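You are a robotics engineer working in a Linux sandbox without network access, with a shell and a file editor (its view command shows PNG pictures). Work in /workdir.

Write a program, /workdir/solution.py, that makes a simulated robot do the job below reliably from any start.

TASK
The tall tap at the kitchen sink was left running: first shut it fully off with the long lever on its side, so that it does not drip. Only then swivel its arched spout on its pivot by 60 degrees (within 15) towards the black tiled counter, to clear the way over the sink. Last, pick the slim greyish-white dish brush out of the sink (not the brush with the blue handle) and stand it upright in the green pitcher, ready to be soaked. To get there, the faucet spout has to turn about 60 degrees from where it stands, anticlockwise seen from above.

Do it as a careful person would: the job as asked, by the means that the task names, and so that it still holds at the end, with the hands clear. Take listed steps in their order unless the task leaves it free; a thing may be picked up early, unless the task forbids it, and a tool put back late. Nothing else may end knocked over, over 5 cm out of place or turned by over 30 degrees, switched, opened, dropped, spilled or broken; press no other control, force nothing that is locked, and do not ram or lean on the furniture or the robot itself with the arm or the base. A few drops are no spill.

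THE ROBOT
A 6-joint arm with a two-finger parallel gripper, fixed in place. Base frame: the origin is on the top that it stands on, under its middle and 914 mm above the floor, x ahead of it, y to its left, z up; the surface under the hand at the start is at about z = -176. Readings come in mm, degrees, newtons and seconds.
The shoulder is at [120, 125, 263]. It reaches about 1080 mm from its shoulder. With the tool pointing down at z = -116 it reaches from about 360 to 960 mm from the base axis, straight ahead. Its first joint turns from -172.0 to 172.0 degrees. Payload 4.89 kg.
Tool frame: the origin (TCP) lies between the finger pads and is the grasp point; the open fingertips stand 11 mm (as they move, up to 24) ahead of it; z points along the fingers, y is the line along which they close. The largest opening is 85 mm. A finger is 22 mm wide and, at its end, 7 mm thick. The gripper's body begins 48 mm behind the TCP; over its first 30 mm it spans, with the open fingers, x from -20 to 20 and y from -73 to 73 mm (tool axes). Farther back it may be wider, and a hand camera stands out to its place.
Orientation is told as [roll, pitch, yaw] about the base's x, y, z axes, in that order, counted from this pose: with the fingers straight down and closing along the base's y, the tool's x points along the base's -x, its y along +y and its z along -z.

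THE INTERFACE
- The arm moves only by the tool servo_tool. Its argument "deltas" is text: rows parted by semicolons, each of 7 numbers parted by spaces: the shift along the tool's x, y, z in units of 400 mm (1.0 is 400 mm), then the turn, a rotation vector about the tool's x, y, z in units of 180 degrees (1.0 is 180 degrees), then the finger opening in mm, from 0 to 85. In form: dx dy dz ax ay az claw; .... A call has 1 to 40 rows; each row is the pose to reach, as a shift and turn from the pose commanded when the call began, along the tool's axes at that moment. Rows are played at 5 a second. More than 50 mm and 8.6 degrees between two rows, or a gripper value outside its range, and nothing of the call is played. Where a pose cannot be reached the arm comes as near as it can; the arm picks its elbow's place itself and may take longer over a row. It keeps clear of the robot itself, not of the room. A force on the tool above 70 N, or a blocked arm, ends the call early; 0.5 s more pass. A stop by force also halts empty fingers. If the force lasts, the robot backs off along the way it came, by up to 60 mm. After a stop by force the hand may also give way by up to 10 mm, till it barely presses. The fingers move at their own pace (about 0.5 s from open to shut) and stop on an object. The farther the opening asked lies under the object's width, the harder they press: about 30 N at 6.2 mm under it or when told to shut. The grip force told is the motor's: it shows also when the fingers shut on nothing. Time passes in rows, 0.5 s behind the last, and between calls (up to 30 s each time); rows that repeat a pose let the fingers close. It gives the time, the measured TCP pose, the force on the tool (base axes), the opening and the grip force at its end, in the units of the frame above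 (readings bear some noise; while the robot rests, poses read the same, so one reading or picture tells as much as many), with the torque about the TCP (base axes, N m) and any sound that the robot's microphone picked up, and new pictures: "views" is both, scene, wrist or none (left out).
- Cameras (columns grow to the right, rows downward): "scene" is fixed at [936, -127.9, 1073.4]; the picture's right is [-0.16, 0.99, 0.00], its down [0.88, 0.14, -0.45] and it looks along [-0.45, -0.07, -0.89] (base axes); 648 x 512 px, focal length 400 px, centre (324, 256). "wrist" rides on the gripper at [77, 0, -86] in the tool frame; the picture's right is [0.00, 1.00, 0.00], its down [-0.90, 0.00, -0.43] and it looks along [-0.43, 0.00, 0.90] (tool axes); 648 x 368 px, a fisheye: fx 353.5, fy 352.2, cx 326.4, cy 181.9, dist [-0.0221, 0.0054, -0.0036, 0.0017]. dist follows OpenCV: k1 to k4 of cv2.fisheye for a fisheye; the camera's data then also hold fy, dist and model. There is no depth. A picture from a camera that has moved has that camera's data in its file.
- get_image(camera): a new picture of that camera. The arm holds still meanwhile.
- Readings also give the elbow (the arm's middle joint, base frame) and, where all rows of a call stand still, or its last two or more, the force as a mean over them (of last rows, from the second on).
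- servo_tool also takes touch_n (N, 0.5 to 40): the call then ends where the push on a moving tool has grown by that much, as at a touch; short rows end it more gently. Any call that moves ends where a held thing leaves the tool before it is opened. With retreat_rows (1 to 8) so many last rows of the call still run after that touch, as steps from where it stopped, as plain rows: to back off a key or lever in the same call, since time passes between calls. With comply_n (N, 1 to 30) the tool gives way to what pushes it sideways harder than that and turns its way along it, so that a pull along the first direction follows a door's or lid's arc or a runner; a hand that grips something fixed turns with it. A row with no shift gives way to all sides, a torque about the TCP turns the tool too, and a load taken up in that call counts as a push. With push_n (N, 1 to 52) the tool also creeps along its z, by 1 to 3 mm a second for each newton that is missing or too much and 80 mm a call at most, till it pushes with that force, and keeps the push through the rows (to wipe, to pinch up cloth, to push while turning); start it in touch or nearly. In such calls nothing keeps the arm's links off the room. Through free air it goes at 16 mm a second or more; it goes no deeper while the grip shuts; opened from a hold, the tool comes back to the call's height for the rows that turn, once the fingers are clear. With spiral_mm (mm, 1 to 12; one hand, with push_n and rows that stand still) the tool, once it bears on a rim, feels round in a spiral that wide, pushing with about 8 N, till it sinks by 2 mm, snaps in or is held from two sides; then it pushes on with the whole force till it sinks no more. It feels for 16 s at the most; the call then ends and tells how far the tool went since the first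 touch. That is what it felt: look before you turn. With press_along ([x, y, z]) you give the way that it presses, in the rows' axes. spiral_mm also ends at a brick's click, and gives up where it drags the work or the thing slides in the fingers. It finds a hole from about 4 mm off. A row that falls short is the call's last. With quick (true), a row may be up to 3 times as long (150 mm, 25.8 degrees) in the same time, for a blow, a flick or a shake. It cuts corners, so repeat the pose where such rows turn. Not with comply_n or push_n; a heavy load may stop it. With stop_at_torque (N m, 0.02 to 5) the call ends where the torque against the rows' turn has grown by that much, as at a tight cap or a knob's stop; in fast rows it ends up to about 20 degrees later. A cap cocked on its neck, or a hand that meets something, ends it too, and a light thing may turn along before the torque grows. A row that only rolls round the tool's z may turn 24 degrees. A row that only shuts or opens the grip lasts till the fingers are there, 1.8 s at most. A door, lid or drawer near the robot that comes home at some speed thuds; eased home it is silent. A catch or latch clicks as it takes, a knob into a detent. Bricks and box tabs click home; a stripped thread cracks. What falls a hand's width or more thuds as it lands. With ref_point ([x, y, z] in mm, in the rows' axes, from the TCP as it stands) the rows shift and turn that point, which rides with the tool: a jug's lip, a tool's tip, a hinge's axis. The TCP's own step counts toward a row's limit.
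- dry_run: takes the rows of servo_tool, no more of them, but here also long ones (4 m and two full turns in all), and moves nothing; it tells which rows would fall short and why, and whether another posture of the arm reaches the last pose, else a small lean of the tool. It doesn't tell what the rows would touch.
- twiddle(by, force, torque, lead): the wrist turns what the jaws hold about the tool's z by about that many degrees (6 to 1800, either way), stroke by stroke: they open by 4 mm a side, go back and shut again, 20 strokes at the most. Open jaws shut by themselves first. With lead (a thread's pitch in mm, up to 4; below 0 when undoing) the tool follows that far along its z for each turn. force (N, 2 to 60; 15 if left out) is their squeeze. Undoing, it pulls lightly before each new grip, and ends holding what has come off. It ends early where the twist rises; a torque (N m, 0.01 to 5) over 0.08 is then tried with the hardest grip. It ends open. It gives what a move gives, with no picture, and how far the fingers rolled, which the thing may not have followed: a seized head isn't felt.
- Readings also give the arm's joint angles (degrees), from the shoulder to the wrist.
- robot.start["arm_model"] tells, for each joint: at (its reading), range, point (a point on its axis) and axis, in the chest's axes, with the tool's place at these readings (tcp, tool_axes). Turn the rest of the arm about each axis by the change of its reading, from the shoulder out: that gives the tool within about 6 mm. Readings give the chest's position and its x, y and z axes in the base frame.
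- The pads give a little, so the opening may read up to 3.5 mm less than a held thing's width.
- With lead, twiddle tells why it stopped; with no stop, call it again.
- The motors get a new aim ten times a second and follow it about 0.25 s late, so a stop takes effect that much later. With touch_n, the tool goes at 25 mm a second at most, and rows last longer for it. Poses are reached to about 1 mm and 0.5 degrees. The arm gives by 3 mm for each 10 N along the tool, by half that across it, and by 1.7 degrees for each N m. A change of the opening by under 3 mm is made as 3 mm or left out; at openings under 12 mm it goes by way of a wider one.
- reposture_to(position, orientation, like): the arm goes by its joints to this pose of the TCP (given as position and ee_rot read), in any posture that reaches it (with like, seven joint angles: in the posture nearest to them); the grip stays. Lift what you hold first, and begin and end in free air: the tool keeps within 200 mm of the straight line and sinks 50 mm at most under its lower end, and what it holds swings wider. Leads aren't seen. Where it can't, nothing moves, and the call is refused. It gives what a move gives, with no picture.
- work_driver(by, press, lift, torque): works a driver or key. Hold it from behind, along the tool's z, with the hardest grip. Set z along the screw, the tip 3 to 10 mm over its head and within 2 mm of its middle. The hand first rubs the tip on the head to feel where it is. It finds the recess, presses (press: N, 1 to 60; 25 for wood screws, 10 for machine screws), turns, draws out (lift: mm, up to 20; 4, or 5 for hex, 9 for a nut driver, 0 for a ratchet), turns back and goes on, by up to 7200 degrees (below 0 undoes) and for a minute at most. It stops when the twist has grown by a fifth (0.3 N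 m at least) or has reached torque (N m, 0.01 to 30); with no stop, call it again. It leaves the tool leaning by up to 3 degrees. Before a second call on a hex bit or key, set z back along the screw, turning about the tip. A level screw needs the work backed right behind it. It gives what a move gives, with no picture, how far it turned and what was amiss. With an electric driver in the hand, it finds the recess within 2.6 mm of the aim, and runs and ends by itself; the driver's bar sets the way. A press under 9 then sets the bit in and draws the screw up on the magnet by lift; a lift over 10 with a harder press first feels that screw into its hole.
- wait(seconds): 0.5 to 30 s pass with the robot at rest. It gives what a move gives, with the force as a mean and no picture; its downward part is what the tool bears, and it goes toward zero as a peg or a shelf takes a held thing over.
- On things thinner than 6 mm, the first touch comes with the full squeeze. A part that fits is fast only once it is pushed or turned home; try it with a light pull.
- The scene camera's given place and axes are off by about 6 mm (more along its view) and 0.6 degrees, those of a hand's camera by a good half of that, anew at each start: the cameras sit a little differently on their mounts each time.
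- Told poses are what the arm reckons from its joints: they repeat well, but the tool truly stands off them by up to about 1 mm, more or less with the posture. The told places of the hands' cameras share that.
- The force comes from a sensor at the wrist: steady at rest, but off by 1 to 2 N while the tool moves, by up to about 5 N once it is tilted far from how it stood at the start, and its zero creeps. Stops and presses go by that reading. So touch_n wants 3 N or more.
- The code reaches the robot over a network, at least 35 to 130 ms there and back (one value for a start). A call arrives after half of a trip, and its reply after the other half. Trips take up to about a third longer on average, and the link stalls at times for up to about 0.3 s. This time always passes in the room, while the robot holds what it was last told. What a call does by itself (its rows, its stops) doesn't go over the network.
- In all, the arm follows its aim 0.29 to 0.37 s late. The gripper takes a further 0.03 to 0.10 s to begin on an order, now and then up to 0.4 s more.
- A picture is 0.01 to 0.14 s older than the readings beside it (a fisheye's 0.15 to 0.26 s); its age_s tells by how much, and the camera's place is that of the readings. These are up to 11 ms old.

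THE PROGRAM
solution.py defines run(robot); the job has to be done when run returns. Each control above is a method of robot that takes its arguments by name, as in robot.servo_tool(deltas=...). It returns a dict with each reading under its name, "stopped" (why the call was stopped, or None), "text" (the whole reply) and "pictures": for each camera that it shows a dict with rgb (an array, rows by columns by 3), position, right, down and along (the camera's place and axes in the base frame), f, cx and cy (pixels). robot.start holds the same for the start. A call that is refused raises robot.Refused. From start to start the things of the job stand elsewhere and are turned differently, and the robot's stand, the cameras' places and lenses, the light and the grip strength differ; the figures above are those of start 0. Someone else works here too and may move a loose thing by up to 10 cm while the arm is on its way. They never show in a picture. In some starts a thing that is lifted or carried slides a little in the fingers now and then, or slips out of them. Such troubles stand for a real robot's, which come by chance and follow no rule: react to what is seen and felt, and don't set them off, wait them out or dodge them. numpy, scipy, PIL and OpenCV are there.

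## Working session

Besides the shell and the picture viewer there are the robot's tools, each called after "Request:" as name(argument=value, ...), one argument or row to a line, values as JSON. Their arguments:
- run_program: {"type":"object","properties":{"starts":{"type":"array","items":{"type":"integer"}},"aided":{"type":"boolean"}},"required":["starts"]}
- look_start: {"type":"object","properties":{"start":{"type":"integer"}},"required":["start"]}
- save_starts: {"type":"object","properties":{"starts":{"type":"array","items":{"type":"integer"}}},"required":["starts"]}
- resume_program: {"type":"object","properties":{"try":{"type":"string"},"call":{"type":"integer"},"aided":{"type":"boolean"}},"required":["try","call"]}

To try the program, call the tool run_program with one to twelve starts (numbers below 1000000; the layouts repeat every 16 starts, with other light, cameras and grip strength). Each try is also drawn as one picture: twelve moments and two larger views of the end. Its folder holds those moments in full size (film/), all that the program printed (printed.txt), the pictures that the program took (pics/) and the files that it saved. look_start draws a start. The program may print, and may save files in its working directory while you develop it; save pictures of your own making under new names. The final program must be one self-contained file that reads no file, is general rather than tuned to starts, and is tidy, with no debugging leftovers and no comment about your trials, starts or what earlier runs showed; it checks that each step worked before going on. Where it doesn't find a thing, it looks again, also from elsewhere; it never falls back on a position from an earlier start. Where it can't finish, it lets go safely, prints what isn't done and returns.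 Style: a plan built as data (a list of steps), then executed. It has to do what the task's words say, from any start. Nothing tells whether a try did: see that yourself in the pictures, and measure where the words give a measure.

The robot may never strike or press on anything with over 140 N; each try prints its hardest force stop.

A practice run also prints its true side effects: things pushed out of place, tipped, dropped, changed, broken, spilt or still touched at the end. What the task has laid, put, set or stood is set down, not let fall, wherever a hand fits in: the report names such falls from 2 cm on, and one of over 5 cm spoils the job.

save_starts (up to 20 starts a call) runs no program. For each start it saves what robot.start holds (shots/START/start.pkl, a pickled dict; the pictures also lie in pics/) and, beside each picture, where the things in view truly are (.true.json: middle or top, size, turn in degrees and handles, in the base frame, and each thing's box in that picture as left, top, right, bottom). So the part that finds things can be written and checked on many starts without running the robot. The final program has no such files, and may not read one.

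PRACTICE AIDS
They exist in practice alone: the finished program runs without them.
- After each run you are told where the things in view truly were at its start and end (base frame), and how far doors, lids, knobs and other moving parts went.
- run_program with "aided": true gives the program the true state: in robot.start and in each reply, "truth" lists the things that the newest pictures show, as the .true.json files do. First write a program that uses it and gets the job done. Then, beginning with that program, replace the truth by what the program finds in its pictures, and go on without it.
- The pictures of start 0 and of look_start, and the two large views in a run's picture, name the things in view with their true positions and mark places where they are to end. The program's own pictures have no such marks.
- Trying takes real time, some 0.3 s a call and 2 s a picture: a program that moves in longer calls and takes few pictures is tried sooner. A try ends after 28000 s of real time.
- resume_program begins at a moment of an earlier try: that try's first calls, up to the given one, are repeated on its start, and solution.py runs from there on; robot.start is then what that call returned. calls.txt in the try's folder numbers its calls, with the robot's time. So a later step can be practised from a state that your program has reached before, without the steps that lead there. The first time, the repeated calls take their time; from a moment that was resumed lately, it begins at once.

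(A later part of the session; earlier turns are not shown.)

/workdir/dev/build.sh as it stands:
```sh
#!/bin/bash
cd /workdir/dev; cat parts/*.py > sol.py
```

```bash
cd /workdir/dev; cat > logwrap.py <<'E'


# ---- development wrapper
class _Log:
    def __init__(s, r):
        s._r = r; s.start = r.start; s.Refused = r.Refused; s.log = [('start', {}, s._lite(r.start))]
    def _lite(s, o):
        o = dict(o); o['pictures'] = {n: {**p, 'rgb': cv2.imencode('.png', np.ascontiguousarray(p['rgb']))[1]} for n, p in (o.get('pictures') or {}).items()}
        return o
    def __getattr__(s, n):
        def f(**kw):
            o = getattr(s._r, n)(**kw); s.log.append((n, kw, s._lite(o)))
            odd = [l for l in o['text'].split('\n') if not l.startswith(('t:', 'position', 'ee_rot', 'wrist_f', 'mean f', 'moment', 'opening', 'gripper_f', 'joint', 'elbow', 'chest')) and 'changed by as much' not in l]
            if n != 'get_image' and odd: print('!!', odd)
            return o
        return f
_run, _lines, _w = run, [], []
def print(*a, **k): _lines.append(f'{len(_w[0].log) - 1:3d} ' + ' '.join(str(x) for x in a))
def run(robot):
    import pickle
    np.set_printoptions(suppress=True, precision=1, linewidth=200)
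    _w.append(_Log(robot))
    try: _run(_w[0])
    finally: pickle.dump(_w[0].log, open('log.pkl', 'wb')); open('notes.txt', 'w').write('\n'.join(_lines) + '\n')
E
cat > mk.sh <<'E'
cd /workdir/dev; sh build.sh; cat sol.py logwrap.py > ../solution.py
E
sh mk.sh; df -h /workdir | tail -1; du -sh ../runs
```

```text
/dev/vda        252G  2.0G   80G   3% /
488M	../runs
```

Request:
run_program(
  starts=[12,21,22,19],
)

```text
start 12: the program ran to its end; ended at 142 s after 68 calls; force stops 0; side effects: none; picture: runs/011_start12/film.png
truly, at the start (base frame, mm): faucet lever middle [517.0, -396.0, 82.0], turned to 45.0 degrees (shut 0.0, open 45.0); faucet spout middle [610.0, -276.0, 315.0], turned to 0.0 degrees (shut 0.0, open 60.0); dish brush middle [692.0, -190.0, -166.0], turned -90.0 degrees; stoneware pitcher middle [884.0, -69.0, -85.0], turned 152.0 degrees; jade plant middle [301.0, -495.0, 492.0], turned -90.0 degrees; sink window right sash middle [292.0, -618.0, 718.0], turned to 0.0 degrees (shut 0.0, open 40.0); sink window right crank middle [110.0, -555.0, 355.0], turned to 0.0 degrees (shut 0.0, open 720.0)
truly, at the end (base frame, mm): faucet lever middle [517.0, -390.0, 84.0], turned to 0.0 degrees (shut 0.0, open 45.0); faucet spout middle [513.0, -330.0, 315.0], turned to 58.1 degrees (shut 0.0, open 60.0); dish brush middle [891.0, -85.0, -35.0], turned 2.0 degrees; stoneware pitcher middle [884.0, -69.0, -85.0], turned 152.0 degrees; soap dispenser pump middle [885.0, -400.0, 168.0], slid to -0.0 (shut 0.0, open 13.0); soap dispenser middle [875.0, -400.0, 78.0], turned 180.0 degrees; soap tray middle [830.0, -400.0, 14.0], turned -90.0 degrees
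truly, parts that move: faucet lever turns from 0 (shut) to 45 (open) degrees: 45 at the start, -0 to 45 on the way, 0 at the end; faucet spout turns from 0 (shut) to 60 (open) degrees: 0 at the start, 0 to 58.1 on the way, 58.1 at the end; sink window right sash turns from 0 (shut) to 40 (open) degrees: 0 at the start, 0 to 0 on the way, 0 at the end; sink window right crank turns from 0 (shut) to 720 (open) degrees: 0 at the start, 0 to 0 on the way, 0 at the end; drinking water lever turns from 0 (shut) to 60 (open) degrees: 0 at the start, 0 to 0 on the way, 0 at the end; soap dispenser pump slides from 0 (shut) to 13 (open) mm: -0 at the start, -0 to -0 on the way, -0 at the end

start 21: the program ran to its end; ended at 112 s after 41 calls; force stops 0; side effects: none; picture: runs/011_start21/film.png
truly, at the start (base frame, mm): faucet lever middle [85.0, -646.0, 82.0], turned to 45.0 degrees (shut 0.0, open 45.0); faucet spout middle [236.0, -627.0, 315.0], turned to 0.0 degrees (shut 0.0, open 60.0); dish brush middle [355.0, -624.0, -166.0], turned -135.0 degrees; stoneware pitcher middle [518.0, -777.0, -85.0], turned 171.0 degrees
truly, at the end (base frame, mm): faucet lever middle [90.0, -641.0, 84.0], turned to 0.0 degrees (shut 0.0, open 45.0); faucet spout middle [129.0, -596.0, 315.0], turned to 58.6 degrees (shut 0.0, open 60.0); dish brush middle [355.0, -624.0, -166.0], turned -135.0 degrees; stoneware pitcher middle [518.0, -777.0, -85.0], turned 171.0 degrees
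truly, parts that move: faucet lever turns from 0 (shut) to 45 (open) degrees: 45 at the start, -0 to 45 on the way, 0 at the end; faucet spout turns from 0 (shut) to 60 (open) degrees: 0 at the start, 0 to 58.6 on the way, 58.6 at the end; drinking water lever turns from 0 (shut) to 60 (open) degrees: 0 at the start, 0 to 0 on the way, 0 at the end; soap dispenser pump slides from 0 (shut) to 13 (open) mm: -0 at the start, -0 to -0 on the way, -0 at the end

start 22: the program ran to its end; ended at 143 s after 69 calls; force stops 0; side effects: none; picture: runs/011_start22/film.png
truly, at the start (base frame, mm): faucet lever middle [85.0, -575.0, 82.0], turned to 45.0 degrees (shut 0.0, open 45.0); faucet spout middle [236.0, -556.0, 315.0], turned to 0.0 degrees (shut 0.0, open 60.0); dish brush middle [355.0, -553.0, -166.0], turned -135.0 degrees; stoneware pitcher middle [472.0, -716.0, -85.0], turned -10.0 degrees; jade plant middle [-137.0, -492.0, 492.0], turned -135.0 degrees; sink window right sash middle [-230.0, -572.0, 718.0], turned to 0.0 degrees (shut 0.0, open 40.0); mint plant middle [128.0, -765.0, 412.0], turned -135.0 degrees
truly, at the end (base frame, mm): faucet lever middle [90.0, -570.0, 84.0], turned to 0.0 degrees (shut 0.0, open 45.0); faucet spout middle [129.0, -525.0, 315.0], turned to 58.2 degrees (shut 0.0, open 60.0); dish brush middle [456.0, -739.0, -38.0], turned -75.0 degrees; stoneware pitcher middle [472.0, -716.0, -85.0], turned -10.0 degrees; soap dispenser pump middle [343.0, -838.0, 168.0], slid to -0.0 (shut 0.0, open 13.0); soap dispenser middle [336.0, -831.0, 78.0], turned 135.0 degrees; soap tray middle [304.0, -799.0, 14.0], turned -135.0 degrees; mint plant middle [128.0, -765.0, 412.0], turned -135.0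 degrees; pothos cutting middle [330.0, -931.0, 426.0], turned -135.0 degrees; sink stopper middle [428.0, -923.0, 19.0], turned -135.0 degrees; bottle brush middle [539.0, -1036.0, 123.0], turned -94.0 degrees
truly, parts that move: faucet lever turns from 0 (shut) to 45 (open) degrees: 45 at the start, -0 to 45 on the way, 0 at the end; faucet spout turns from 0 (shut) to 60 (open) degrees: 0 at the start, 0 to 58.2 on the way, 58.2 at the end; sink window right sash turns from 0 (shut) to 40 (open) degrees: 0 at the start, 0 to 0 on the way, 0 at the end; drinking water lever turns from 0 (shut) to 60 (open) degrees: 0 at the start, 0 to 0 on the way, 0 at the end; soap dispenser pump slides from 0 (shut) to 13 (open) mm: -0 at the start, -0 to -0 on the way, -0 at the end; sink window left crank turns from 0 (shut) to 720 (open) degrees: 0 at the start, 0 to 0 on the way, 0 at the end

start 19: the program ran to its end; ended at 149 s after 69 calls; force stops 0; side effects: none; picture: runs/011_start19/film.png
truly, at the start (base frame, mm): faucet lever middle [517.0, -396.0, 82.0], turned to 45.0 degrees (shut 0.0, open 45.0); faucet spout middle [610.0, -276.0, 315.0], turned to 0.0 degrees (shut 0.0, open 60.0); dish brush middle [692.0, -190.0, -166.0], turned -90.0 degrees; stoneware pitcher middle [849.0, -150.0, -85.0], turned 51.0 degrees; jade plant middle [301.0, -495.0, 492.0], turned -90.0 degrees; sink window right sash middle [292.0, -618.0, 718.0], turned to 0.0 degrees (shut 0.0, open 40.0); sink window right crank middle [110.0, -555.0, 355.0], turned to 0.0 degrees (shut 0.0, open 720.0)
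truly, at the end (base frame, mm): faucet lever middle [517.0, -390.0, 84.0], turned to 0.0 degrees (shut 0.0, open 45.0); faucet spout middle [511.0, -333.0, 315.0], turned to 60.0 degrees (shut 0.0, open 60.0); dish brush middle [875.0, -203.0, -35.0], turned -14.0 degrees; stoneware pitcher middle [903.0, -191.0, -85.0], turned 50.0 degrees; soap dispenser pump middle [885.0, -400.0, 168.0], slid to -0.0 (shut 0.0, open 13.0); soap dispenser middle [875.0, -400.0, 78.0], turned 180.0 degrees; soap tray middle [830.0, -400.0, 14.0], turned -90.0 degrees; mint plant middle [681.0, -500.0, 412.0], turned -90.0 degrees; pothos cutting middle [941.0, -475.0, 426.0], turned -90.0 degrees; sink stopper middle [1005.0, -400.0, 19.0], turned -90.0 degrees; bottle brush middle [1164.0, -401.0, 123.0], turned -49.0 degrees
truly, parts that move: faucet lever turns from 0 (shut) to 45 (open) degrees: 45 at the start, -0 to 45 on the way, 0 at the end; faucet spout turns from 0 (shut) to 60 (open) degrees: 0 at the start, 0 to 60 on the way, 60 at the end; sink window right sash turns from 0 (shut) to 40 (open) degrees: 0 at the start, 0 to 0 on the way, 0 at the end; sink window right crank turns from 0 (shut) to 720 (open) degrees: 0 at the start, 0 to 0 on the way, 0 at the end; drinking water lever turns from 0 (shut) to 60 (open) degrees: 0 at the start, 0 to 0 on the way, 0 at the end; soap dispenser pump slides from 0 (shut) to 13 (open) mm: -0 at the start, -0 to -0 on the way, -0 at the end; sink window left crank turns from 0 (shut) to 720 (open) degrees: 0 at the start, 0 to 0 on the way, 0 at the end
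```

```bash
cd /workdir/runs; for s in 19 21; do echo == $s; grep -v 'roomiest -\?[0-9]* $' 011_start$s/notes.txt | cut -c1-220; done; for s in 12 22; do echo == $s; grep -v 'roomiest\|done' 011_start$s/notes.txt | cut -c1-160; done
```

```text
== 19
  0 first 0.90 [ 609.2 -386.6    1.5    0.1   45.     0.    -2.2    1.     1.6    0.     0.     0.1    0.9   -0.8   14.7    0.3    0.3   -0.3]
  8 fit 0.80 [ 609.9 -388.7    0.5    0.2   45.2   -0.    -2.3    1.     1.5    0.    -0.2    0.1   -2.6   -0.8   15.5    0.4    0.4   -0.4]
  8 done: find the sink and its tap
 19 lever 0.0 0.29
 19 done: shut the tap with its lever
 19 roomiest 49 (30, 0)
 28 spout 57.5 0.32
 28 done: swivel the spout by 60 degrees
 31 brush 1.02 [  90.5  334.  -173.7] [ -0.  -99.9   3.3] next 0.51
 31 pitcher 0.87 [227. 221.   0.]
 34 pitcher 0.82 [226. 221.   0.]
 34 done: find the brush and the pitcher
 34 roomiest 14 (45, 15, 0)
 37 lying 0.96 0.87 [0.] [0.] -2.0
 40 lying 0.92 0.82 [0.8] [0.5] -0.5
 43 floor False True [-0.  -0.2  0. ]
 49 held 0.98 [18.] [0.] [0.5]
 49 done: pick up the brush
 52 pitcher 0.78 [279. 180.   0.]
 52 roomiest 28 (-15, 8)
 55 held 1.00 [21.] [-0.2] [0.]
 55 roomiest 30 (-15, 8)
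 59 seated [-11.5   4.1   2.6]
 61 mouth 1.00 104
 61 done: set the brush down in the pitcher
 64 !! ['the forearm leant on something, up to 37 N', 'hardest press of base, trunk or arm so far: 37 N']
 65 !! ['the forearm leant on something, up to 13 N', 'hardest press of base, trunk or arm so far: 37 N']
 66 !! ['the forearm leant on something, up to 18 N', 'hardest press of base, trunk or arm so far: 37 N']
 67 !! ['the forearm leant on something, up to 19 N', 'hardest press of base, trunk or arm so far: 37 N']
 68 !! ['hardest press of base, trunk or arm so far: 37 N']
 69 pitcher 0.73 [281. 180.   0.]
 69 stands 0.155
 69 done: leave the brush standing in the pitcher
== 21
  0 first 0.88 [ 160.1 -707.6   -0.2  -45.    45.     0.     2.7    4.    -2.     0.1   -0.     0.1    0.8    2.    -5.4   -0.4    0.2    0.1]
  8 fit 0.82 [ 156.1 -706.6    0.5  -45.    44.5    0.     2.7    3.9   -2.     0.4   -0.1    0.1    0.6    0.3   -6.4   -0.3    0.2    0.1]
  8 done: find the sink and its tap
 19 lever -0.5 0.29
 19 done: shut the tap with its lever
 19 roomiest 54 (30, 15)
 26 !! ['stops so far: 1', "stopped in row 22: the arm was blocked (arm near the robot's body); the commanded pose is now the measured one"]
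 26 swivel the spout by 60 degrees: the hand did not get where it was sent (stopped in row 22: the arm was blocked (arm near the robot's body); the commanded pose is now the measured one)
 26 roomiest 54 (30, 15)
 27 !! ['stops so far: 1']
 28 !! ['stops so far: 1']
 29 !! ['stops so far: 1']
 30 !! ['stops so far: 1']
 31 !! ['stops so far: 1']
 32 !! ['stops so far: 1']
 33 !! ['stops so far: 2', "stopped in row 22: the arm was blocked (arm near the robot's body); the commanded pose is now the measured one"]
 33 swivel the spout by 60 degrees: the hand did not get where it was sent (stopped in row 22: the arm was blocked (arm near the robot's body); the commanded pose is now the measured one)
 33 roomiest 54 (30, 15)
 34 !! ['stops so far: 2']
 35 !! ['stops so far: 2']
 36 !! ['stops so far: 2']
 37 !! ['stops so far: 2']
 38 !! ['stops so far: 2']
 39 !! ['stops so far: 2']
 40 !! ['stops so far: 3', "stopped in row 21: the arm was blocked (arm near the robot's body); the commanded pose is now the measured one"]
 40 swivel the spout by 60 degrees: the hand did not get where it was sent (stopped in row 21: the arm was blocked (arm near the robot's body); the commanded pose is now the measured one)
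 41 !! ['stops so far: 3']
 41 NOT DONE: swivel the spout by 60 degrees; find the brush and the pitcher; pick up the brush; set the brush down in the pitcher; leave the brush standing in the pitcher
== 12
  0 first 0.87 [ 608.9 -399.1    1.3   -0.6   45.     0.     1.5   -3.    -1.1    0.1   -0.    -0.    -0.2    0.3    6.9   -0.1   -0.     0.1]
  8 fit 0.77 [ 609.6 -391.7    0.7   -0.6   44.1    0.3    1.6   -3.    -1.     0.     0.4   -0.     0.2   -1.3    7.9   -0.1    0.3   -0. ]
 19 lever -2.0 0.28
 28 spout 58.0 0.33
 31 brush 0.98 [  90.5  335.5 -173.6] [ -0.  -99.9   3.2] next 0.45
 31 pitcher 0.74 [296. 314.   0.]
 34 pitcher 0.64 [296. 313.   0.]
 37 lying 0.97 0.75 [-2.5] [0.2] -3.5
 40 lying 0.96 0.73 [-0.2] [0.] -1.5
 43 floor False True [-0.5  0.4 -0.1]
 49 held 1.00 [19.] [0.5] [-0.5]
 53 pitcher 0.80 [294. 315.   0.]
 56 held 1.00 [16.] [0.5] [0.5]
 60 seated [-11.6  -3.1   2. ]
 62 mouth 0.80 115
 68 pitcher 0.67 [297. 315.   0.]
 68 stands 0.152
== 22
  0 first 0.68 [ 154.1 -636.8    0.1  -45.2   45.     0.     3.    -1.3   -0.8   -0.    -0.1   -0.1    0.5    0.9   -2.5   -0.1    0.     0. ]
  8 fit 0.67 [ 154.9 -636.1   -0.2  -45.2   45.4   -0.     3.    -1.2   -0.7   -0.    -0.1   -0.1    0.4   -0.2   -3.8   -0.1   -0.     0. ]
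 19 lever -1.0 0.28
 28 spout 58.5 0.33
 31 brush 0.99 [  90.5  334.  -173.7] [ -0.  -99.9   3.3] next 0.39
 31 pitcher 0.73 [264. 154.   0.]
 34 pitcher 0.70 [264. 154.   0.]
 37 lying 0.97 0.84 [-1.] [0.] -3.0
 40 lying 0.97 0.85 [-0.8] [0.2] -1.0
 43 floor False True [ 0.3 -0.3  0.6]
 49 held 1.00 [17.] [0.] [0.5]
 52 pitcher 0.76 [264. 154.   0.]
 55 held 1.00 [22.] [0.2] [0.5]
 61 seated [-10.5   5.4  -0.1]
 63 mouth 0.98 114
 69 pitcher 0.54 [265. 158.   0.]
 69 stands 0.096
```

```bash
cd /workdir/dev; wc -l parts/*; cat parts/10_geometry.py parts/20_shapes.py
```

```text
   62 parts/10_geometry.py
   61 parts/20_shapes.py
  274 parts/30_views.py
  213 parts/35_things.py
   82 parts/40_arm.py
  216 parts/50_motion.py
  133 parts/60_tap.py
  198 parts/70_brush.py
   65 parts/80_plan.py
 1304 total
from collections import namedtuple

import cv2
import numpy as np
from scipy import ndimage
from scipy.spatial.distance import cdist
from scipy.spatial.transform import Rotation

X, Y, Z = np.eye(3)
DOWN = np.diag([-1.0, 1.0, -1.0])


def note(*a): print(*a)


class Trouble(Exception):
    """A step could not be done or could not be confirmed."""


# ---------------------------------------------------------------- geometry

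def unit(v):
    v = np.asarray(v, float)
    return v / np.maximum(np.linalg.norm(v, axis=-1, keepdims=True), 1e-9)


def spin(axis, degrees):
    """Rotation matrix about a unit axis."""
    return cv2.Rodrigues(np.asarray(axis, float) * np.radians(degrees))[0]


def turn_between(a, b):
    """Rotation vector (degrees, in the axes a) that takes the axes a to the axes b."""
    return Rotation.from_matrix(a.T @ b).as_rotvec(degrees=True)


def tool_axes(z, towards_x):
    """Tool axes with the fingers along z and the hand camera on the side of towards_x."""
    z = unit(z)
    x = unit(towards_x - np.dot(towards_x, z) * z)
    return np.stack([x, np.cross(z, x), z], axis=1)


def heading(azimuth, dip=0.0):
    """Unit vector at an azimuth from x, dipping below the horizontal (degrees)."""
    a, d = np.radians([azimuth, dip])
    return np.array([np.cos(a) * np.cos(d), np.sin(a) * np.cos(d), -np.sin(d)])


def balls(knots, step=20.0):
    """Spheres (x, y, z, radius) along a tube given by its knots (x, y, z, radius)."""
    knots = np.asarray(knots, float)
    return np.vstack([np.linspace(a, b, int(np.linalg.norm((b - a)[:3]) / step) + 2)
                      for a, b in zip(knots, knots[1:])])


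def placed(spheres, axes, origin):
    """Spheres or knots, turned by the axes and shifted to the origin."""
    spheres = np.asarray(spheres, float)
    return np.c_[spheres[:, :3] @ axes.T + origin, spheres[:, 3]]


# ---------------------------------------------------------------- shapes
# The shapes are given in the sink's own frame (mm): the origin lies under the spout's
# pivot, x runs along the wall away from the black tiles, y from the wall over the basin.

RIM_Z = 4.0
RIM = (-400.0, 437.0, -66.0, 449.0)          # steel top: x from, to, y from, to
BASIN = (-343.0, 399.0, 50.0, 407.0)         # its opening
TILES_X = -421.0
COUNTER_Y = 497.0
DRAIN = np.array([30.0, 210.0, -186.0])
LEVER_PIVOT = np.array([0.0, 0.0, 75.0])     # the lever turns about x and is shut at 0 degrees
LEVER = np.array([(-28, 0, 0, 22), (-66, 0, -5, 23), (-129, 0, 9, 16), (-197, 0, 62, 8)])
ARCH_CENTRE, ARCH_RADIUS = np.array([0.0, 105.0, 295.0]), 105.0
SPOUT = np.array([(0, 0, 135, 13.5)]
                 + [(*(ARCH_CENTRE + ARCH_RADIUS * heading(-90, -arc)), 13.5) for arc in np.linspace(0, 155, 12)]
                 + [(0, 247, 232, 24)])
TAP_BODY = [(0, 0, 5, 30), (0, 0, 110, 28)]
SMALL_TAP = [(-296, -10, 0, 18), (-296, -10, 100, 8), (-296, -10, 235, 7), (-293, 15, 282, 7),
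             (-289, 60, 296, 7), (-284, 110, 280, 7), (-280, 145, 232, 7)]
SOAP = [(265, -10, 5, 42), (270, -10, 145, 35)]
FIXTURES = np.vstack([balls(TAP_BODY), balls(SMALL_TAP, 10), balls(SOAP)])
FAR = 3000.0
BLOCKS = np.array([                                          # lowest and highest corner
    [(-FAR, BASIN[3] - 4, -FAR), (FAR, COUNTER_Y + 10, RIM_Z)],  # the counter round the basin
    [(-FAR, -FAR, -FAR), (FAR, BASIN[2] + 4, RIM_Z)],
    [(-FAR, -FAR, -FAR), (BASIN[0] + 4, COUNTER_Y + 10, RIM_Z)],
    [(BASIN[1] - 4, -FAR, -FAR), (FAR, FAR, RIM_Z)],
    [(-FAR, -FAR, -FAR), (FAR, -66, 102)],                   # backsplash
    [(-FAR, -FAR, -FAR), (FAR, -78, FAR)],                   # wall and window
    [(-FAR, -FAR, 200), (FAR, -62, 310)],                    # moulding
    [(-FAR, -FAR, 280), (FAR, -20, 310)],                    # sill
    [(-FAR, -FAR, 310), (FAR, -5, 690)],                     # its plants
])
BASIN_LID = np.array([[(-FAR, -FAR, -FAR), (FAR, COUNTER_Y, RIM_Z)]])    # covers whatever is in the basin


def lever_knots(angle):
    return placed(LEVER, spin(X, angle), LEVER_PIVOT)


def spout_knots(angle):
    return placed(SPOUT, spin(Z, angle), 0.0)


def in_basin(point):
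    return BASIN[0] < point[0] < BASIN[1] and BASIN[2] < point[1] < BASIN[3]


def floor_height(point):
    """The basin's floor, which falls from its walls to the drain."""
    low, high = np.reshape(BASIN, (2, 2)).T
    way = point[:2] - DRAIN[:2]
    return DRAIN[2] + 10 * np.max(np.maximum(way / (high - DRAIN[:2]), way / (low - DRAIN[:2])))


PITCHER_BODY = [(0, 0, -40, 47), (0, 0, -105, 62), (0, 0, -130, 58)]
PITCHER_HANDLE = [(62, 0, -24, 8), (80, 0, -28, 8), (104, 0, -65, 8), (92, 0, -110, 8), (70, 0, -122, 8)]
PITCHER_RIM, PITCHER_TOP, PITCHER_FLOOR = 51.0, 4.0, -167.0
BRUSH_LENGTH, HEAD_LENGTH, ROD_RADIUS, HEAD_WIDTH, HEAD_OFFSET = 269.0, 52.0, 6.0, 27.0, 8.0
```

```bash
cd /workdir/dev; cat parts/40_arm.py parts/50_motion.py
```

```text
# ---------------------------------------------------------------- the arm

WRIST_TO_TCP = 242.0
CAMERA_IN_TOOL = np.array([77.0, 0.0, -86.0])
CAMERA_AXES = tool_axes([-0.43, 0.0, 0.90], X)
STAND = np.vstack([balls([(-74, -162, 100, 24), (-74, -162, 1100, 24)], 30),
                   balls([(60, 0, 100, 75), (60, 0, 290, 65)], 40)])


def hand_spheres(opening, held=None):
    """The wrist, the gripper, its camera and the brush that it may hold, in the tool's frame."""
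    half = opening / 2
    tip = 24 - 13 * (opening / 85) ** 2
    tubes = [[(0, 0, -262, 41), (0, 0, -100, 40)],
             [(40, 0, -120, 12), (83, 0, -103, 24)],
             [(-46, 0, -110, 18), (-46, 0, -78, 18)]]
    for side in (-1, 1):
        tubes.append([(0, side * 20, -80, 22), (0, side * (22 + 0.75 * half), -52, 20),
                      (0, side * (half + 12), tip - 45, 14)])
        tubes += [[(edge, side * (half + 5), tip - 35, 6), (edge, side * (half + 3.5), tip - 4.5, 4.5)]
                  for edge in (-7, 7)]
    return np.vstack([balls(tube, 12) for tube in tubes] + ([held.spheres] if held else []))


class Arm:
    """Kinematics and rough shape of the arm in its usual posture (elbow up), in the base frame."""

    MOVING = [0, 1, 3, 4, 5, 6]

    def __init__(self, start):
        model, chest = start["arm_model"], np.array(start["chest position"])
        self.range, points, axes = (np.array(model[key], float)[self.MOVING] for key in ("range", "point", "axis"))
        self.base = points[0] + chest
        self.aside = (points[5] - points[0]) @ axes[1]
        self.upper, self.fore = np.linalg.norm(np.cross(np.diff(points[1:4], axis=0), axes[1]), axis=1)
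        self.wrist = (points[4] - points[5]) @ axes[4]

    def chain(self, joints):
        """The elbow, the wrist's bend and centre (in the arm's plane), its normal and the tool's axes."""
        swing, lift, elbow, pitch, bend, roll = joints
        left, link = heading(swing + 90), heading(swing, lift + elbow - pitch)
        steps = [self.upper * heading(swing, lift - 90), self.fore * heading(swing, lift + elbow - 90),
                 self.wrist * link]
        axes = tool_axes(spin(link, -bend) @ left, -link) @ spin(Z, roll)
        return self.base + np.cumsum(steps, axis=0), left, axes

    def forward(self, joints):
        points, left, axes = self.chain(joints)
        return points[2] + self.aside * left + WRIST_TO_TCP * axes[:, 2], axes

    def inverse(self, position, axes):
        """Joint angles for a pose, or None if it is out of easy reach."""
        x, _, z = axes.T
        centre = position - WRIST_TO_TCP * z - self.base
        swing = np.degrees(np.arctan2(centre[1], centre[0])
                           - np.arcsin(min(1.0, self.aside / np.hypot(*centre[:2]))))
        ahead, left = heading(swing), heading(swing + 90)
        link = unit(np.cross(z, left))
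        out, up = (centre - self.wrist * link) @ np.c_[ahead, Z]
        elbow = np.arccos(np.clip((out ** 2 + up ** 2 - self.upper ** 2 - self.fore ** 2)
                                  / (2 * self.upper * self.fore), -1, 1))
        lift = np.arctan2(out, up) - np.arctan2(self.fore * np.sin(elbow), self.upper + self.fore * np.cos(elbow))
        pitch = (lift + elbow - np.arctan2(-link[2], link @ ahead) + 1.3) % (2 * np.pi) - 1.3
        roll = np.arctan2(np.cross(x, link) @ z, -link @ x)
        joints = np.r_[swing, np.degrees([lift, elbow, pitch, np.arccos(z @ left), roll])]
        within = np.all((joints > self.range[:, 0] + 3) & (joints < self.range[:, 1] - 3))
        return joints if within and joints[2] > 12 and 15 < joints[4] < 165 else None

    def links(self, joints):
        """Spheres round the links: the upper arm with the elbow, and the forearm with the wrist."""
        (elbow, bend, centre), left, _ = self.chain(joints)
        extra = (centre - bend) / 10

        def link(a, b, radius, count):
            return np.c_[a + np.outer(np.linspace(0, 1, count), b - a), np.full(count, radius)]

        upper = [link(self.base + 138 * left, elbow + 138 * left, 58, 10), link(elbow + 147 * left, elbow, 60, 5)]
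        lower = [link(elbow + 7 * left, bend + 7 * left, 40, 20), link(bend - 13 * left, bend + 127 * left, 41, 8),
                 link(bend - extra + self.aside * left, centre + extra + self.aside * left, 41, 7)]
        return np.vstack(upper), np.vstack(lower)


# ---------------------------------------------------------------- moving and looking
# A pose is a pair (position, axes). The poses below are in the sink's frame.

def gaps_to_blocks(spheres, blocks):
    outside = np.maximum(blocks[:, 0] - spheres[:, None, :3], spheres[:, None, :3] - blocks[:, 1])
    distance = np.linalg.norm(np.maximum(outside, 0), axis=2) + np.minimum(outside.max(axis=2), 0)
    return np.min(distance - spheres[:, 3:], axis=0)


def gap_between(spheres, others):
    return np.min(cdist(spheres[:, :3], others[:, :3]) - spheres[:, 3:] - others[:, 3], initial=FAR)


def span(start, end):
    """How far two poses lie apart in mm, with a degree counted as 5 mm."""
    return max(np.linalg.norm(end[0] - start[0]), 5 * np.linalg.norm(turn_between(start[1], end[1])))


def between(start, end, step):
    """Poses on the straight way from one pose to another, the first left out."""
    rotation, count = turn_between(start[1], end[1]), int(span(start, end) / step) + 1
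    return [(start[0] + (end[0] - start[0]) * part, start[1] @ spin(rotation, part))
            for part in np.arange(1, count + 1) / count]


def through(stops, step):
    """Poses on the straight ways from stop to stop."""
    return [stops[0]] + [pose for a, b in zip(stops, stops[1:]) for pose in between(a, b, step)]


def shifted(pose, shift):
    return pose[0] + shift, pose[1]


def backed(pose, distance):
    return shifted(pose, -distance * pose[1][:, 2])


def looking(eye, target, camera_side):
    """The pose that puts the hand camera at the eye, aimed at the target."""
    axes = tool_axes(np.subtract(target, eye), np.asarray(camera_side, float)) @ CAMERA_AXES.T
    return eye - axes @ CAMERA_IN_TOOL, axes


class Rig:
    """The robot in the kitchen: what is known of the room, moves that keep clear of it, and pictures."""

    def __init__(self, robot):
        self.robot, self.reading, self.arm = robot, robot.start, Arm(robot.start)
        self.opening, self.aim = 85.0, self.tool     # as last commanded
        self.first_views = [self.view(name, picture) for name, picture in robot.start["pictures"].items()]
        self.kitchen, self.agreement = Kitchen(), 0.0
        self.spout_start = self.pitcher = None
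        self.brush = None                            # as it lies in the basin
        self.held = None                             # the brush in the tool's frame
        self.standing = False                        # whether the brush was seen standing in the pitcher

    @property
    def joints(self):
        return np.array(self.reading["joint angles"])[Arm.MOVING]

    @property
    def tool(self):
        """The tool's pose in the base frame."""
        turn = Rotation.from_euler("xyz", self.reading["ee_rot"], degrees=True).as_matrix()
        return np.array(self.reading["position"], float), turn @ DOWN

    @property
    def pose(self):
        return self.from_base(self.tool)

    def from_base(self, pose):
        origin, frame = self.kitchen.frame()
        return frame.T @ (pose[0] - origin), frame.T @ pose[1]

    def to_base(self, pose):
        origin, frame = self.kitchen.frame()
        return frame @ pose[0] + origin, frame @ pose[1]

    def solve(self, pose):
        return self.arm.inverse(*self.to_base(pose))

    def view(self, name, picture, held=None):
        position, axes = self.tool
        hand = placed(hand_spheres(self.reading["opening"], held), axes, position)
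        return View(name, picture, self.tool, np.vstack([hand, *self.arm.links(self.joints), STAND]))

    def look(self, name="wrist"):
        """A new picture, taken once the arm has come to rest."""
        self.wait()
        return self.view(name, self.robot.get_image(camera=name)["pictures"][name], self.held)

    def gaps(self, poses, opening=None, touching=None, loaded=True, over_basin=False):
        """Pose by pose, the gap to each part of the room; the hand may meet the part that it is touching."""
        origin, frame = self.kitchen.frame()
        hand = hand_spheres(self.opening if opening is None else opening, self.held if loaded else None)
        blocks = np.vstack([BLOCKS, BASIN_LID]) if over_basin else BLOCKS
        things = {"fixtures": FIXTURES, "spout": balls(spout_knots(self.kitchen.spout), 10),
                  "lever": balls(lever_knots(self.kitchen.lever), 10),
                  "stand": placed(STAND, frame.T, -frame.T @ origin),
                  "pitcher": self.pitcher.spheres if self.pitcher else np.zeros((0, 4))}
        before = None
        for position, axes in poses:
            joints = self.solve((position, axes))
            if joints is None or before is not None and np.abs(joints - before).max() > 120:
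                yield np.array([-np.inf])
                return
            upper, lower = (placed(part, frame.T, -frame.T @ origin) for part in self.arm.links(joints))
            limb, before = np.vstack([lower, placed(hand, axes, position)]), joints
            yield np.r_[gaps_to_blocks(limb, blocks), gap_between(upper, things["spout"]),
                        [gap_between(lower if name == touching else limb, thing) for name, thing in things.items()]]

    def clearance(self, poses, needed=0.0, give_up=-np.inf, **how):
        """By how much the gaps on the way through these poses exceed the needed ones, at the least."""
        least = np.inf
        for gaps in self.gaps(poses, **how):
            least = min(least, np.min(gaps - needed))
            if least <= give_up:
                break
        return least

    def roomiest(self, options, way_of, wanted, least=3.0, **how):
        """The first option whose way has the wanted gap, or else the one with the widest; None if none has room."""
        best, widest = None, least
        for option in options:
            gap = self.clearance(way_of(option), give_up=widest, **how)
            if gap > widest:
                best, widest = option, gap
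            if widest >= wanted:
                break
        note('roomiest %.0f' % widest, best if isinstance(best, tuple) and np.isscalar(best[0]) else '')
        return best

    def play(self, poses, opening=None, **options):
        """Plays poses as rows, one call's worth at a time; gives the reason of a stop, if any."""
        self.opening = self.opening if opening is None else opening
        poses = [*poses, poses[-1]]
        for first in range(0, len(poses), 40):
            (position, axes), part = self.from_base(self.aim), poses[first:first + 40]
            rows = [np.r_[axes.T @ (p - position) / 400, turn_between(axes, a) / 180, self.opening] for p, a in part]
            text = "; ".join(" ".join(f"{value:.6f}" for value in row) for row in rows)
            self.reading = self.robot.servo_tool(deltas=text, **options)
            if self.reading["stopped"] or np.linalg.norm(self.pose[0] - part[-1][0]) > 20:
                self.aim = self.tool
                return self.reading["stopped"] or "it fell short"
            self.aim = self.to_base(part[-1])
        return None

    def wait(self):
        self.reading = self.robot.wait(seconds=0.5)

    def set_opening(self, opening):
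        """Moves the fingers alone, and gives the opening at which they come to rest."""
        self.play([self.from_base(self.aim)] * 3, opening)
        return self.reading["opening"]

    def follow(self, way, opening=None):
        """Plays a way through free air, and checks that the hand got to its end."""
        stopped = self.play(way, opening)
        if not stopped and np.linalg.norm(self.pose[0] - way[-1][0]) > 1.5:
            self.wait()
            self.aim = self.tool
            if np.linalg.norm(self.pose[0] - way[-1][0]) > 1.5:
                stopped = self.play(way[-1:])
        if stopped or np.linalg.norm(self.pose[0] - way[-1][0]) > 6:
            raise Trouble(f"the hand did not get where it was sent ({stopped or 'it fell short'})")

    def move(self, *goals, step=25.0):
        """Moves through free air along straight lines."""
        self.follow(through([self.pose, *goals], step)[1:])

    def feel(self, *goals, step, force):
        """Moves along straight lines until the tool is pushed with that force; tells whether it was."""
        return bool(self.play(through([self.pose, *goals], step)[1:], touch_n=force))

    def rise(self):
        """Lifts the hand and what it holds straight out of the basin."""
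        position, axes = self.pose
        hand = placed(hand_spheres(self.opening, self.held), axes, position)
        missing = RIM_Z + 35 - np.min(hand[:, 2] - hand[:, 3])
        if missing > 15:
            self.move(shifted(self.pose, missing * Z), step=20.0)

    def swing(self, start, end, step=34.0):
        """Poses on the way on which all joints turn evenly, the first left out."""
        first, last = self.solve(start), self.solve(end)
        if first is None or last is None:
            return between(start, end, step)

        def at(part):
            return self.from_base(self.arm.forward(first + (last - first) * part))

        parts = np.linspace(0, 1, 9)
        rough = [at(part) for part in parts]
        rows = np.cumsum([0] + [span(a, b) for a, b in zip(rough, rough[1:])]) / step
        marks = np.linspace(0, rows[-1], int(rows[-1]) + 2)[1:-1]
        return [at(part) for part in np.interp(marks, rows, parts)] + [end]

    def travel(self, goal, opening=None):
        """Goes to a pose by a way that keeps well clear of everything, or at least as clear as its ends are."""
        self.rise()
        start, how = self.pose, dict(opening=opening, over_basin=True)
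        needed = 35.0
        for end in (start, goal):
            gaps = next(self.gaps([end], **how))
            needed = np.minimum(needed, gaps) if np.isfinite(gaps[0]) else needed
        shifts = (120 * Y, 120 * Z, 90 * (X + Y), 150 * (Y + Z), 250 * Z)
        leaving, arriving = ([[]] + [[shifted(end, shift)] for shift in shifts] for end in (start, goal))
        routes = [[start, *stops, goal] for stops in sorted((a + b for a in leaving for b in arriving), key=len)]
        ways = ([pose for a, b in zip(route, route[1:]) for pose in self.swing(a, b)] for route in routes)
        way = self.roomiest(ways, lambda poses: poses, wanted=-0.5, least=-25.0, needed=needed, **how)
        if way is None or self.clearance(way, np.minimum(needed, 8.0), **how) < -4:
            raise Trouble("there is no clear way for the arm")
        self.follow(way, opening)
```

```bash
cd /workdir/dev; cat parts/60_tap.py parts/80_plan.py
```

```text
# ---------------------------------------------------------------- steps at the tap

OVER_SINK = [looking((-170, 330, 620), (-20, 170, 0), -X), looking((-60, 400, 640), (0, 190, 0), -Y)]
BESIDE_LEVER = [looking((-130, 260, 400), (-90, 60, 100), X), looking((-160, 290, 370), (-110, 50, 100), X)]
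OVER_SPOUT = [looking((-50, 330, 560), (-80, 90, 220), -Y), looking((60, 300, 540), (-70, 80, 240), -Y)]
SPOUT_TURN, SPOUT_TOLERANCE = 58.0, 10.0     # stays just short of the pivot's stop
LEVER_TOLERANCE, LEVER_OVERRUN = 2.5, 8.0    # the overrun presses the lever home against its stop


def find_sink(rig):
    views = list(rig.first_views)
    kitchen, agreement = locate_sink(views)
    for _ in range(3):
        if agreement > 0.5:
            break
        position, axes = rig.pose
        rig.move((position + 30 * Z, axes @ spin(Z, -np.copysign(50, rig.joints[5]))))
        views = [rig.look("wrist"), rig.look("scene")]
        kitchen, agreement = locate_sink(views)
    note('first %.2f' % agreement, kitchen.state)
    if agreement <= 0.5:
        raise Trouble("the sink is not seen")

    rig.kitchen = kitchen
    for overview, close_up in zip(OVER_SINK, BESIDE_LEVER):
        rig.travel(overview, 85)
        views += [rig.look("wrist"), rig.look("scene")]
        rig.kitchen, _ = locate_sink(views)
        rig.travel(close_up)
        shown = [(view, ["sink", "spout"]) for view in views] + [(rig.look(), ["sink", "spout", "lever"])]
        rig.agreement, rig.spout_start = rig.kitchen.fit(shown, (6, 4, 3, 2)), rig.kitchen.spout
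        note('fit %.2f' % rig.agreement, rig.kitchen.state)
        if sink_is_found(rig):
            break


def sink_is_found(rig):
    return rig.agreement > 0.6


def read_angle(rig, part, lookouts, angles):
    """Measures the lever's or the spout's angle from the first of these poses that shows it clearly."""
    for lookout in lookouts:
        rig.travel(lookout, 85)
        angle, clarity = rig.kitchen.measure_angle(rig.look(), part, angles)
        note(part, angle, '%.2f' % clarity)
        if clarity > 0.12:
            rig.kitchen.state[Kitchen.ANGLE[part]] = angle
            return angle
    raise Trouble(f"the {part} is not seen")


def lever_grip(angle, fingers):
    """The pose that pinches the lever near its end, with the hand camera towards the tap."""
    _, _, knee, tip = lever_knots(angle)[:, :3]
    return knee + 0.62 * (tip - knee), tool_axes(fingers, knee - tip)


def lever_exit(grip):
    """The stops on the way from a grip on the lever out past the small tap."""
    return [backed(grip, 60), shifted(backed(grip, 150), 35 * X)]


def shut_tap(rig):
    start = rig.kitchen.lever

    def way(fingers):
        first, last = lever_grip(start, fingers), lever_grip(0, fingers)
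        return [backed(pose, 8) for pose in through([*lever_exit(first)[::-1], first, last, *lever_exit(last)], 25)]

    options = [heading(azimuth, dip) for azimuth in (-78, -80, -76, -82, -74) for dip in (34, 31, 37)]
    fingers = rig.roomiest(options, way, wanted=30, opening=44, touching="lever")
    if fingers is None:
        raise Trouble("there is no room for the hand at the lever")
    near, ready = lever_exit(lever_grip(start, fingers))
    rig.travel(ready, 44)
    rig.move(near)
    try:
        if rig.feel(lever_grip(start, fingers), step=8, force=8):
            raise Trouble("the fingers met something on their way round the lever")
        if rig.set_opening(0) < 12:
            raise Trouble("the lever is not between the fingers")
        # The hand does not turn with the lever, which therefore rolls outwards along the pads.
        angles = np.linspace(start, -LEVER_OVERRUN, int(abs(start + LEVER_OVERRUN) / 2.5) + 2)[1:]
        rig.play([backed(lever_grip(angle, fingers), 0.14 * (start - max(angle, 0))) for angle in angles])
        rig.wait()
    finally:
        rig.set_opening(44)
        rig.move(*lever_exit(rig.pose))


def tap_is_shut(rig):
    return read_angle(rig, "lever", BESIDE_LEVER, np.arange(-10, 55, 0.5)) < LEVER_TOLERANCE


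def spout_grip(angle, place, lean):
    """The pose that pinches the spout's arch, so many degrees of arc past its top."""
    outward = spin(X, -place) @ Z
    along, swivel = np.cross(outward, X), spin(Z, angle)
    return swivel @ (ARCH_CENTRE + (ARCH_RADIUS + 5) * outward), swivel @ spin(along, lean) @ tool_axes(-outward, along)


def swivel_spout(rig):
    start, goal = rig.kitchen.spout, rig.spout_start + SPOUT_TURN

    def way(option, step=15.0):
        arc = [spout_grip(angle, *option) for angle in np.linspace(start, goal, int(abs(goal - start) / step) + 2)]
        return [backed(arc[0], 80), *arc, backed(arc[-1], 40), backed(arc[-1], 80)]

    options = [(place, lean) for lean in (0, 15, -15, 25, -25) for place in (30, 40, 20)]
    option = rig.roomiest(options, way, wanted=40, opening=50, touching="spout")
    if option is None:
        raise Trouble("there is no room for the hand at the spout")
    ready, grip, *arc, _, _ = way(option, step=2.5)
    rig.travel(ready, 50)
    try:
        if rig.feel(grip, step=10, force=8):
            raise Trouble("the fingers met something on their way round the spout")
        if rig.set_opening(0) < 15:
            raise Trouble("the spout is not between the fingers")
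        stopped = rig.play(arc)
        if stopped:
            raise Trouble(f"the spout did not follow ({stopped})")
        rig.kitchen.state[Kitchen.ANGLE["spout"]] = goal
    finally:
        rig.set_opening(50)
        rig.move(backed(rig.pose, 80))


def spout_is_turned(rig):
    return abs(read_angle(rig, "spout", OVER_SPOUT, np.arange(-20, 80, 0.5)) - rig.spout_start - 60) < SPOUT_TOLERANCE


# ---------------------------------------------------------------- the plan

# A step is tried until its check passes. When its tries are used up, the plan goes back to the
# step named by back_to, if there is one. A step whose skip_if holds is not needed.
Step = namedtuple("Step", "name action check tries back_to skip_if", defaults=(1, None, lambda rig: False))
SETBACKS = 6


def make_plan():
    search = "find the brush and the pitcher"
    with_brush = dict(back_to=search, skip_if=lambda rig: rig.standing)
    return [
        Step("find the sink and its tap", find_sink, sink_is_found, tries=2),
        Step("shut the tap with its lever", shut_tap, tap_is_shut, tries=3),
        Step("swivel the spout by 60 degrees", swivel_spout, spout_is_turned, tries=3),
        Step(search, find_things, things_are_found, tries=2),
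        Step("pick up the brush", pick_up_brush, brush_is_held, **with_brush),
        Step("set the brush down in the pitcher", lower_brush, brush_is_seated, tries=3, **with_brush),
        Step("leave the brush standing in the pitcher", let_go, brush_stands, **with_brush),
    ]


def guarded(rig, function, name):
    """The function's result, or None after printing what went wrong."""
    try:
        return function(rig)
    except (Trouble, rig.robot.Refused) as trouble:
        print(f"{name}: {trouble}")
        return None


def carry_out(rig, step):
    for _ in range(step.tries):
        guarded(rig, step.action, step.name)
        if guarded(rig, step.check, step.name):
            return True
    return False


def withdraw(rig):
    """Puts down what is held and takes the hand out of the basin."""
    if still_held(rig):
        guarded(rig, lay_down, "put the brush back")
    if still_held(rig):
        rig.feel(shifted(rig.pose, -450 * Z), step=5, force=4)
        rig.held = None
        rig.set_opening(BRUSH_OPENING)
    if sink_is_found(rig):
        rig.travel(OVER_SINK[0], 85)


def run(robot):
    rig, plan = Rig(robot), make_plan()
    names, index, setbacks = [step.name for step in plan], 0, 0
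    while index < len(plan):
        step = plan[index]
        if step.skip_if(rig) or carry_out(rig, step):
            print(f"done: {step.name}")
            index += 1
        elif step.back_to and setbacks < SETBACKS:
            index, setbacks = names.index(step.back_to), setbacks + 1
        else:
            guarded(rig, withdraw, "withdraw")
            print("NOT DONE: " + "; ".join(names[index:]))
            return
```

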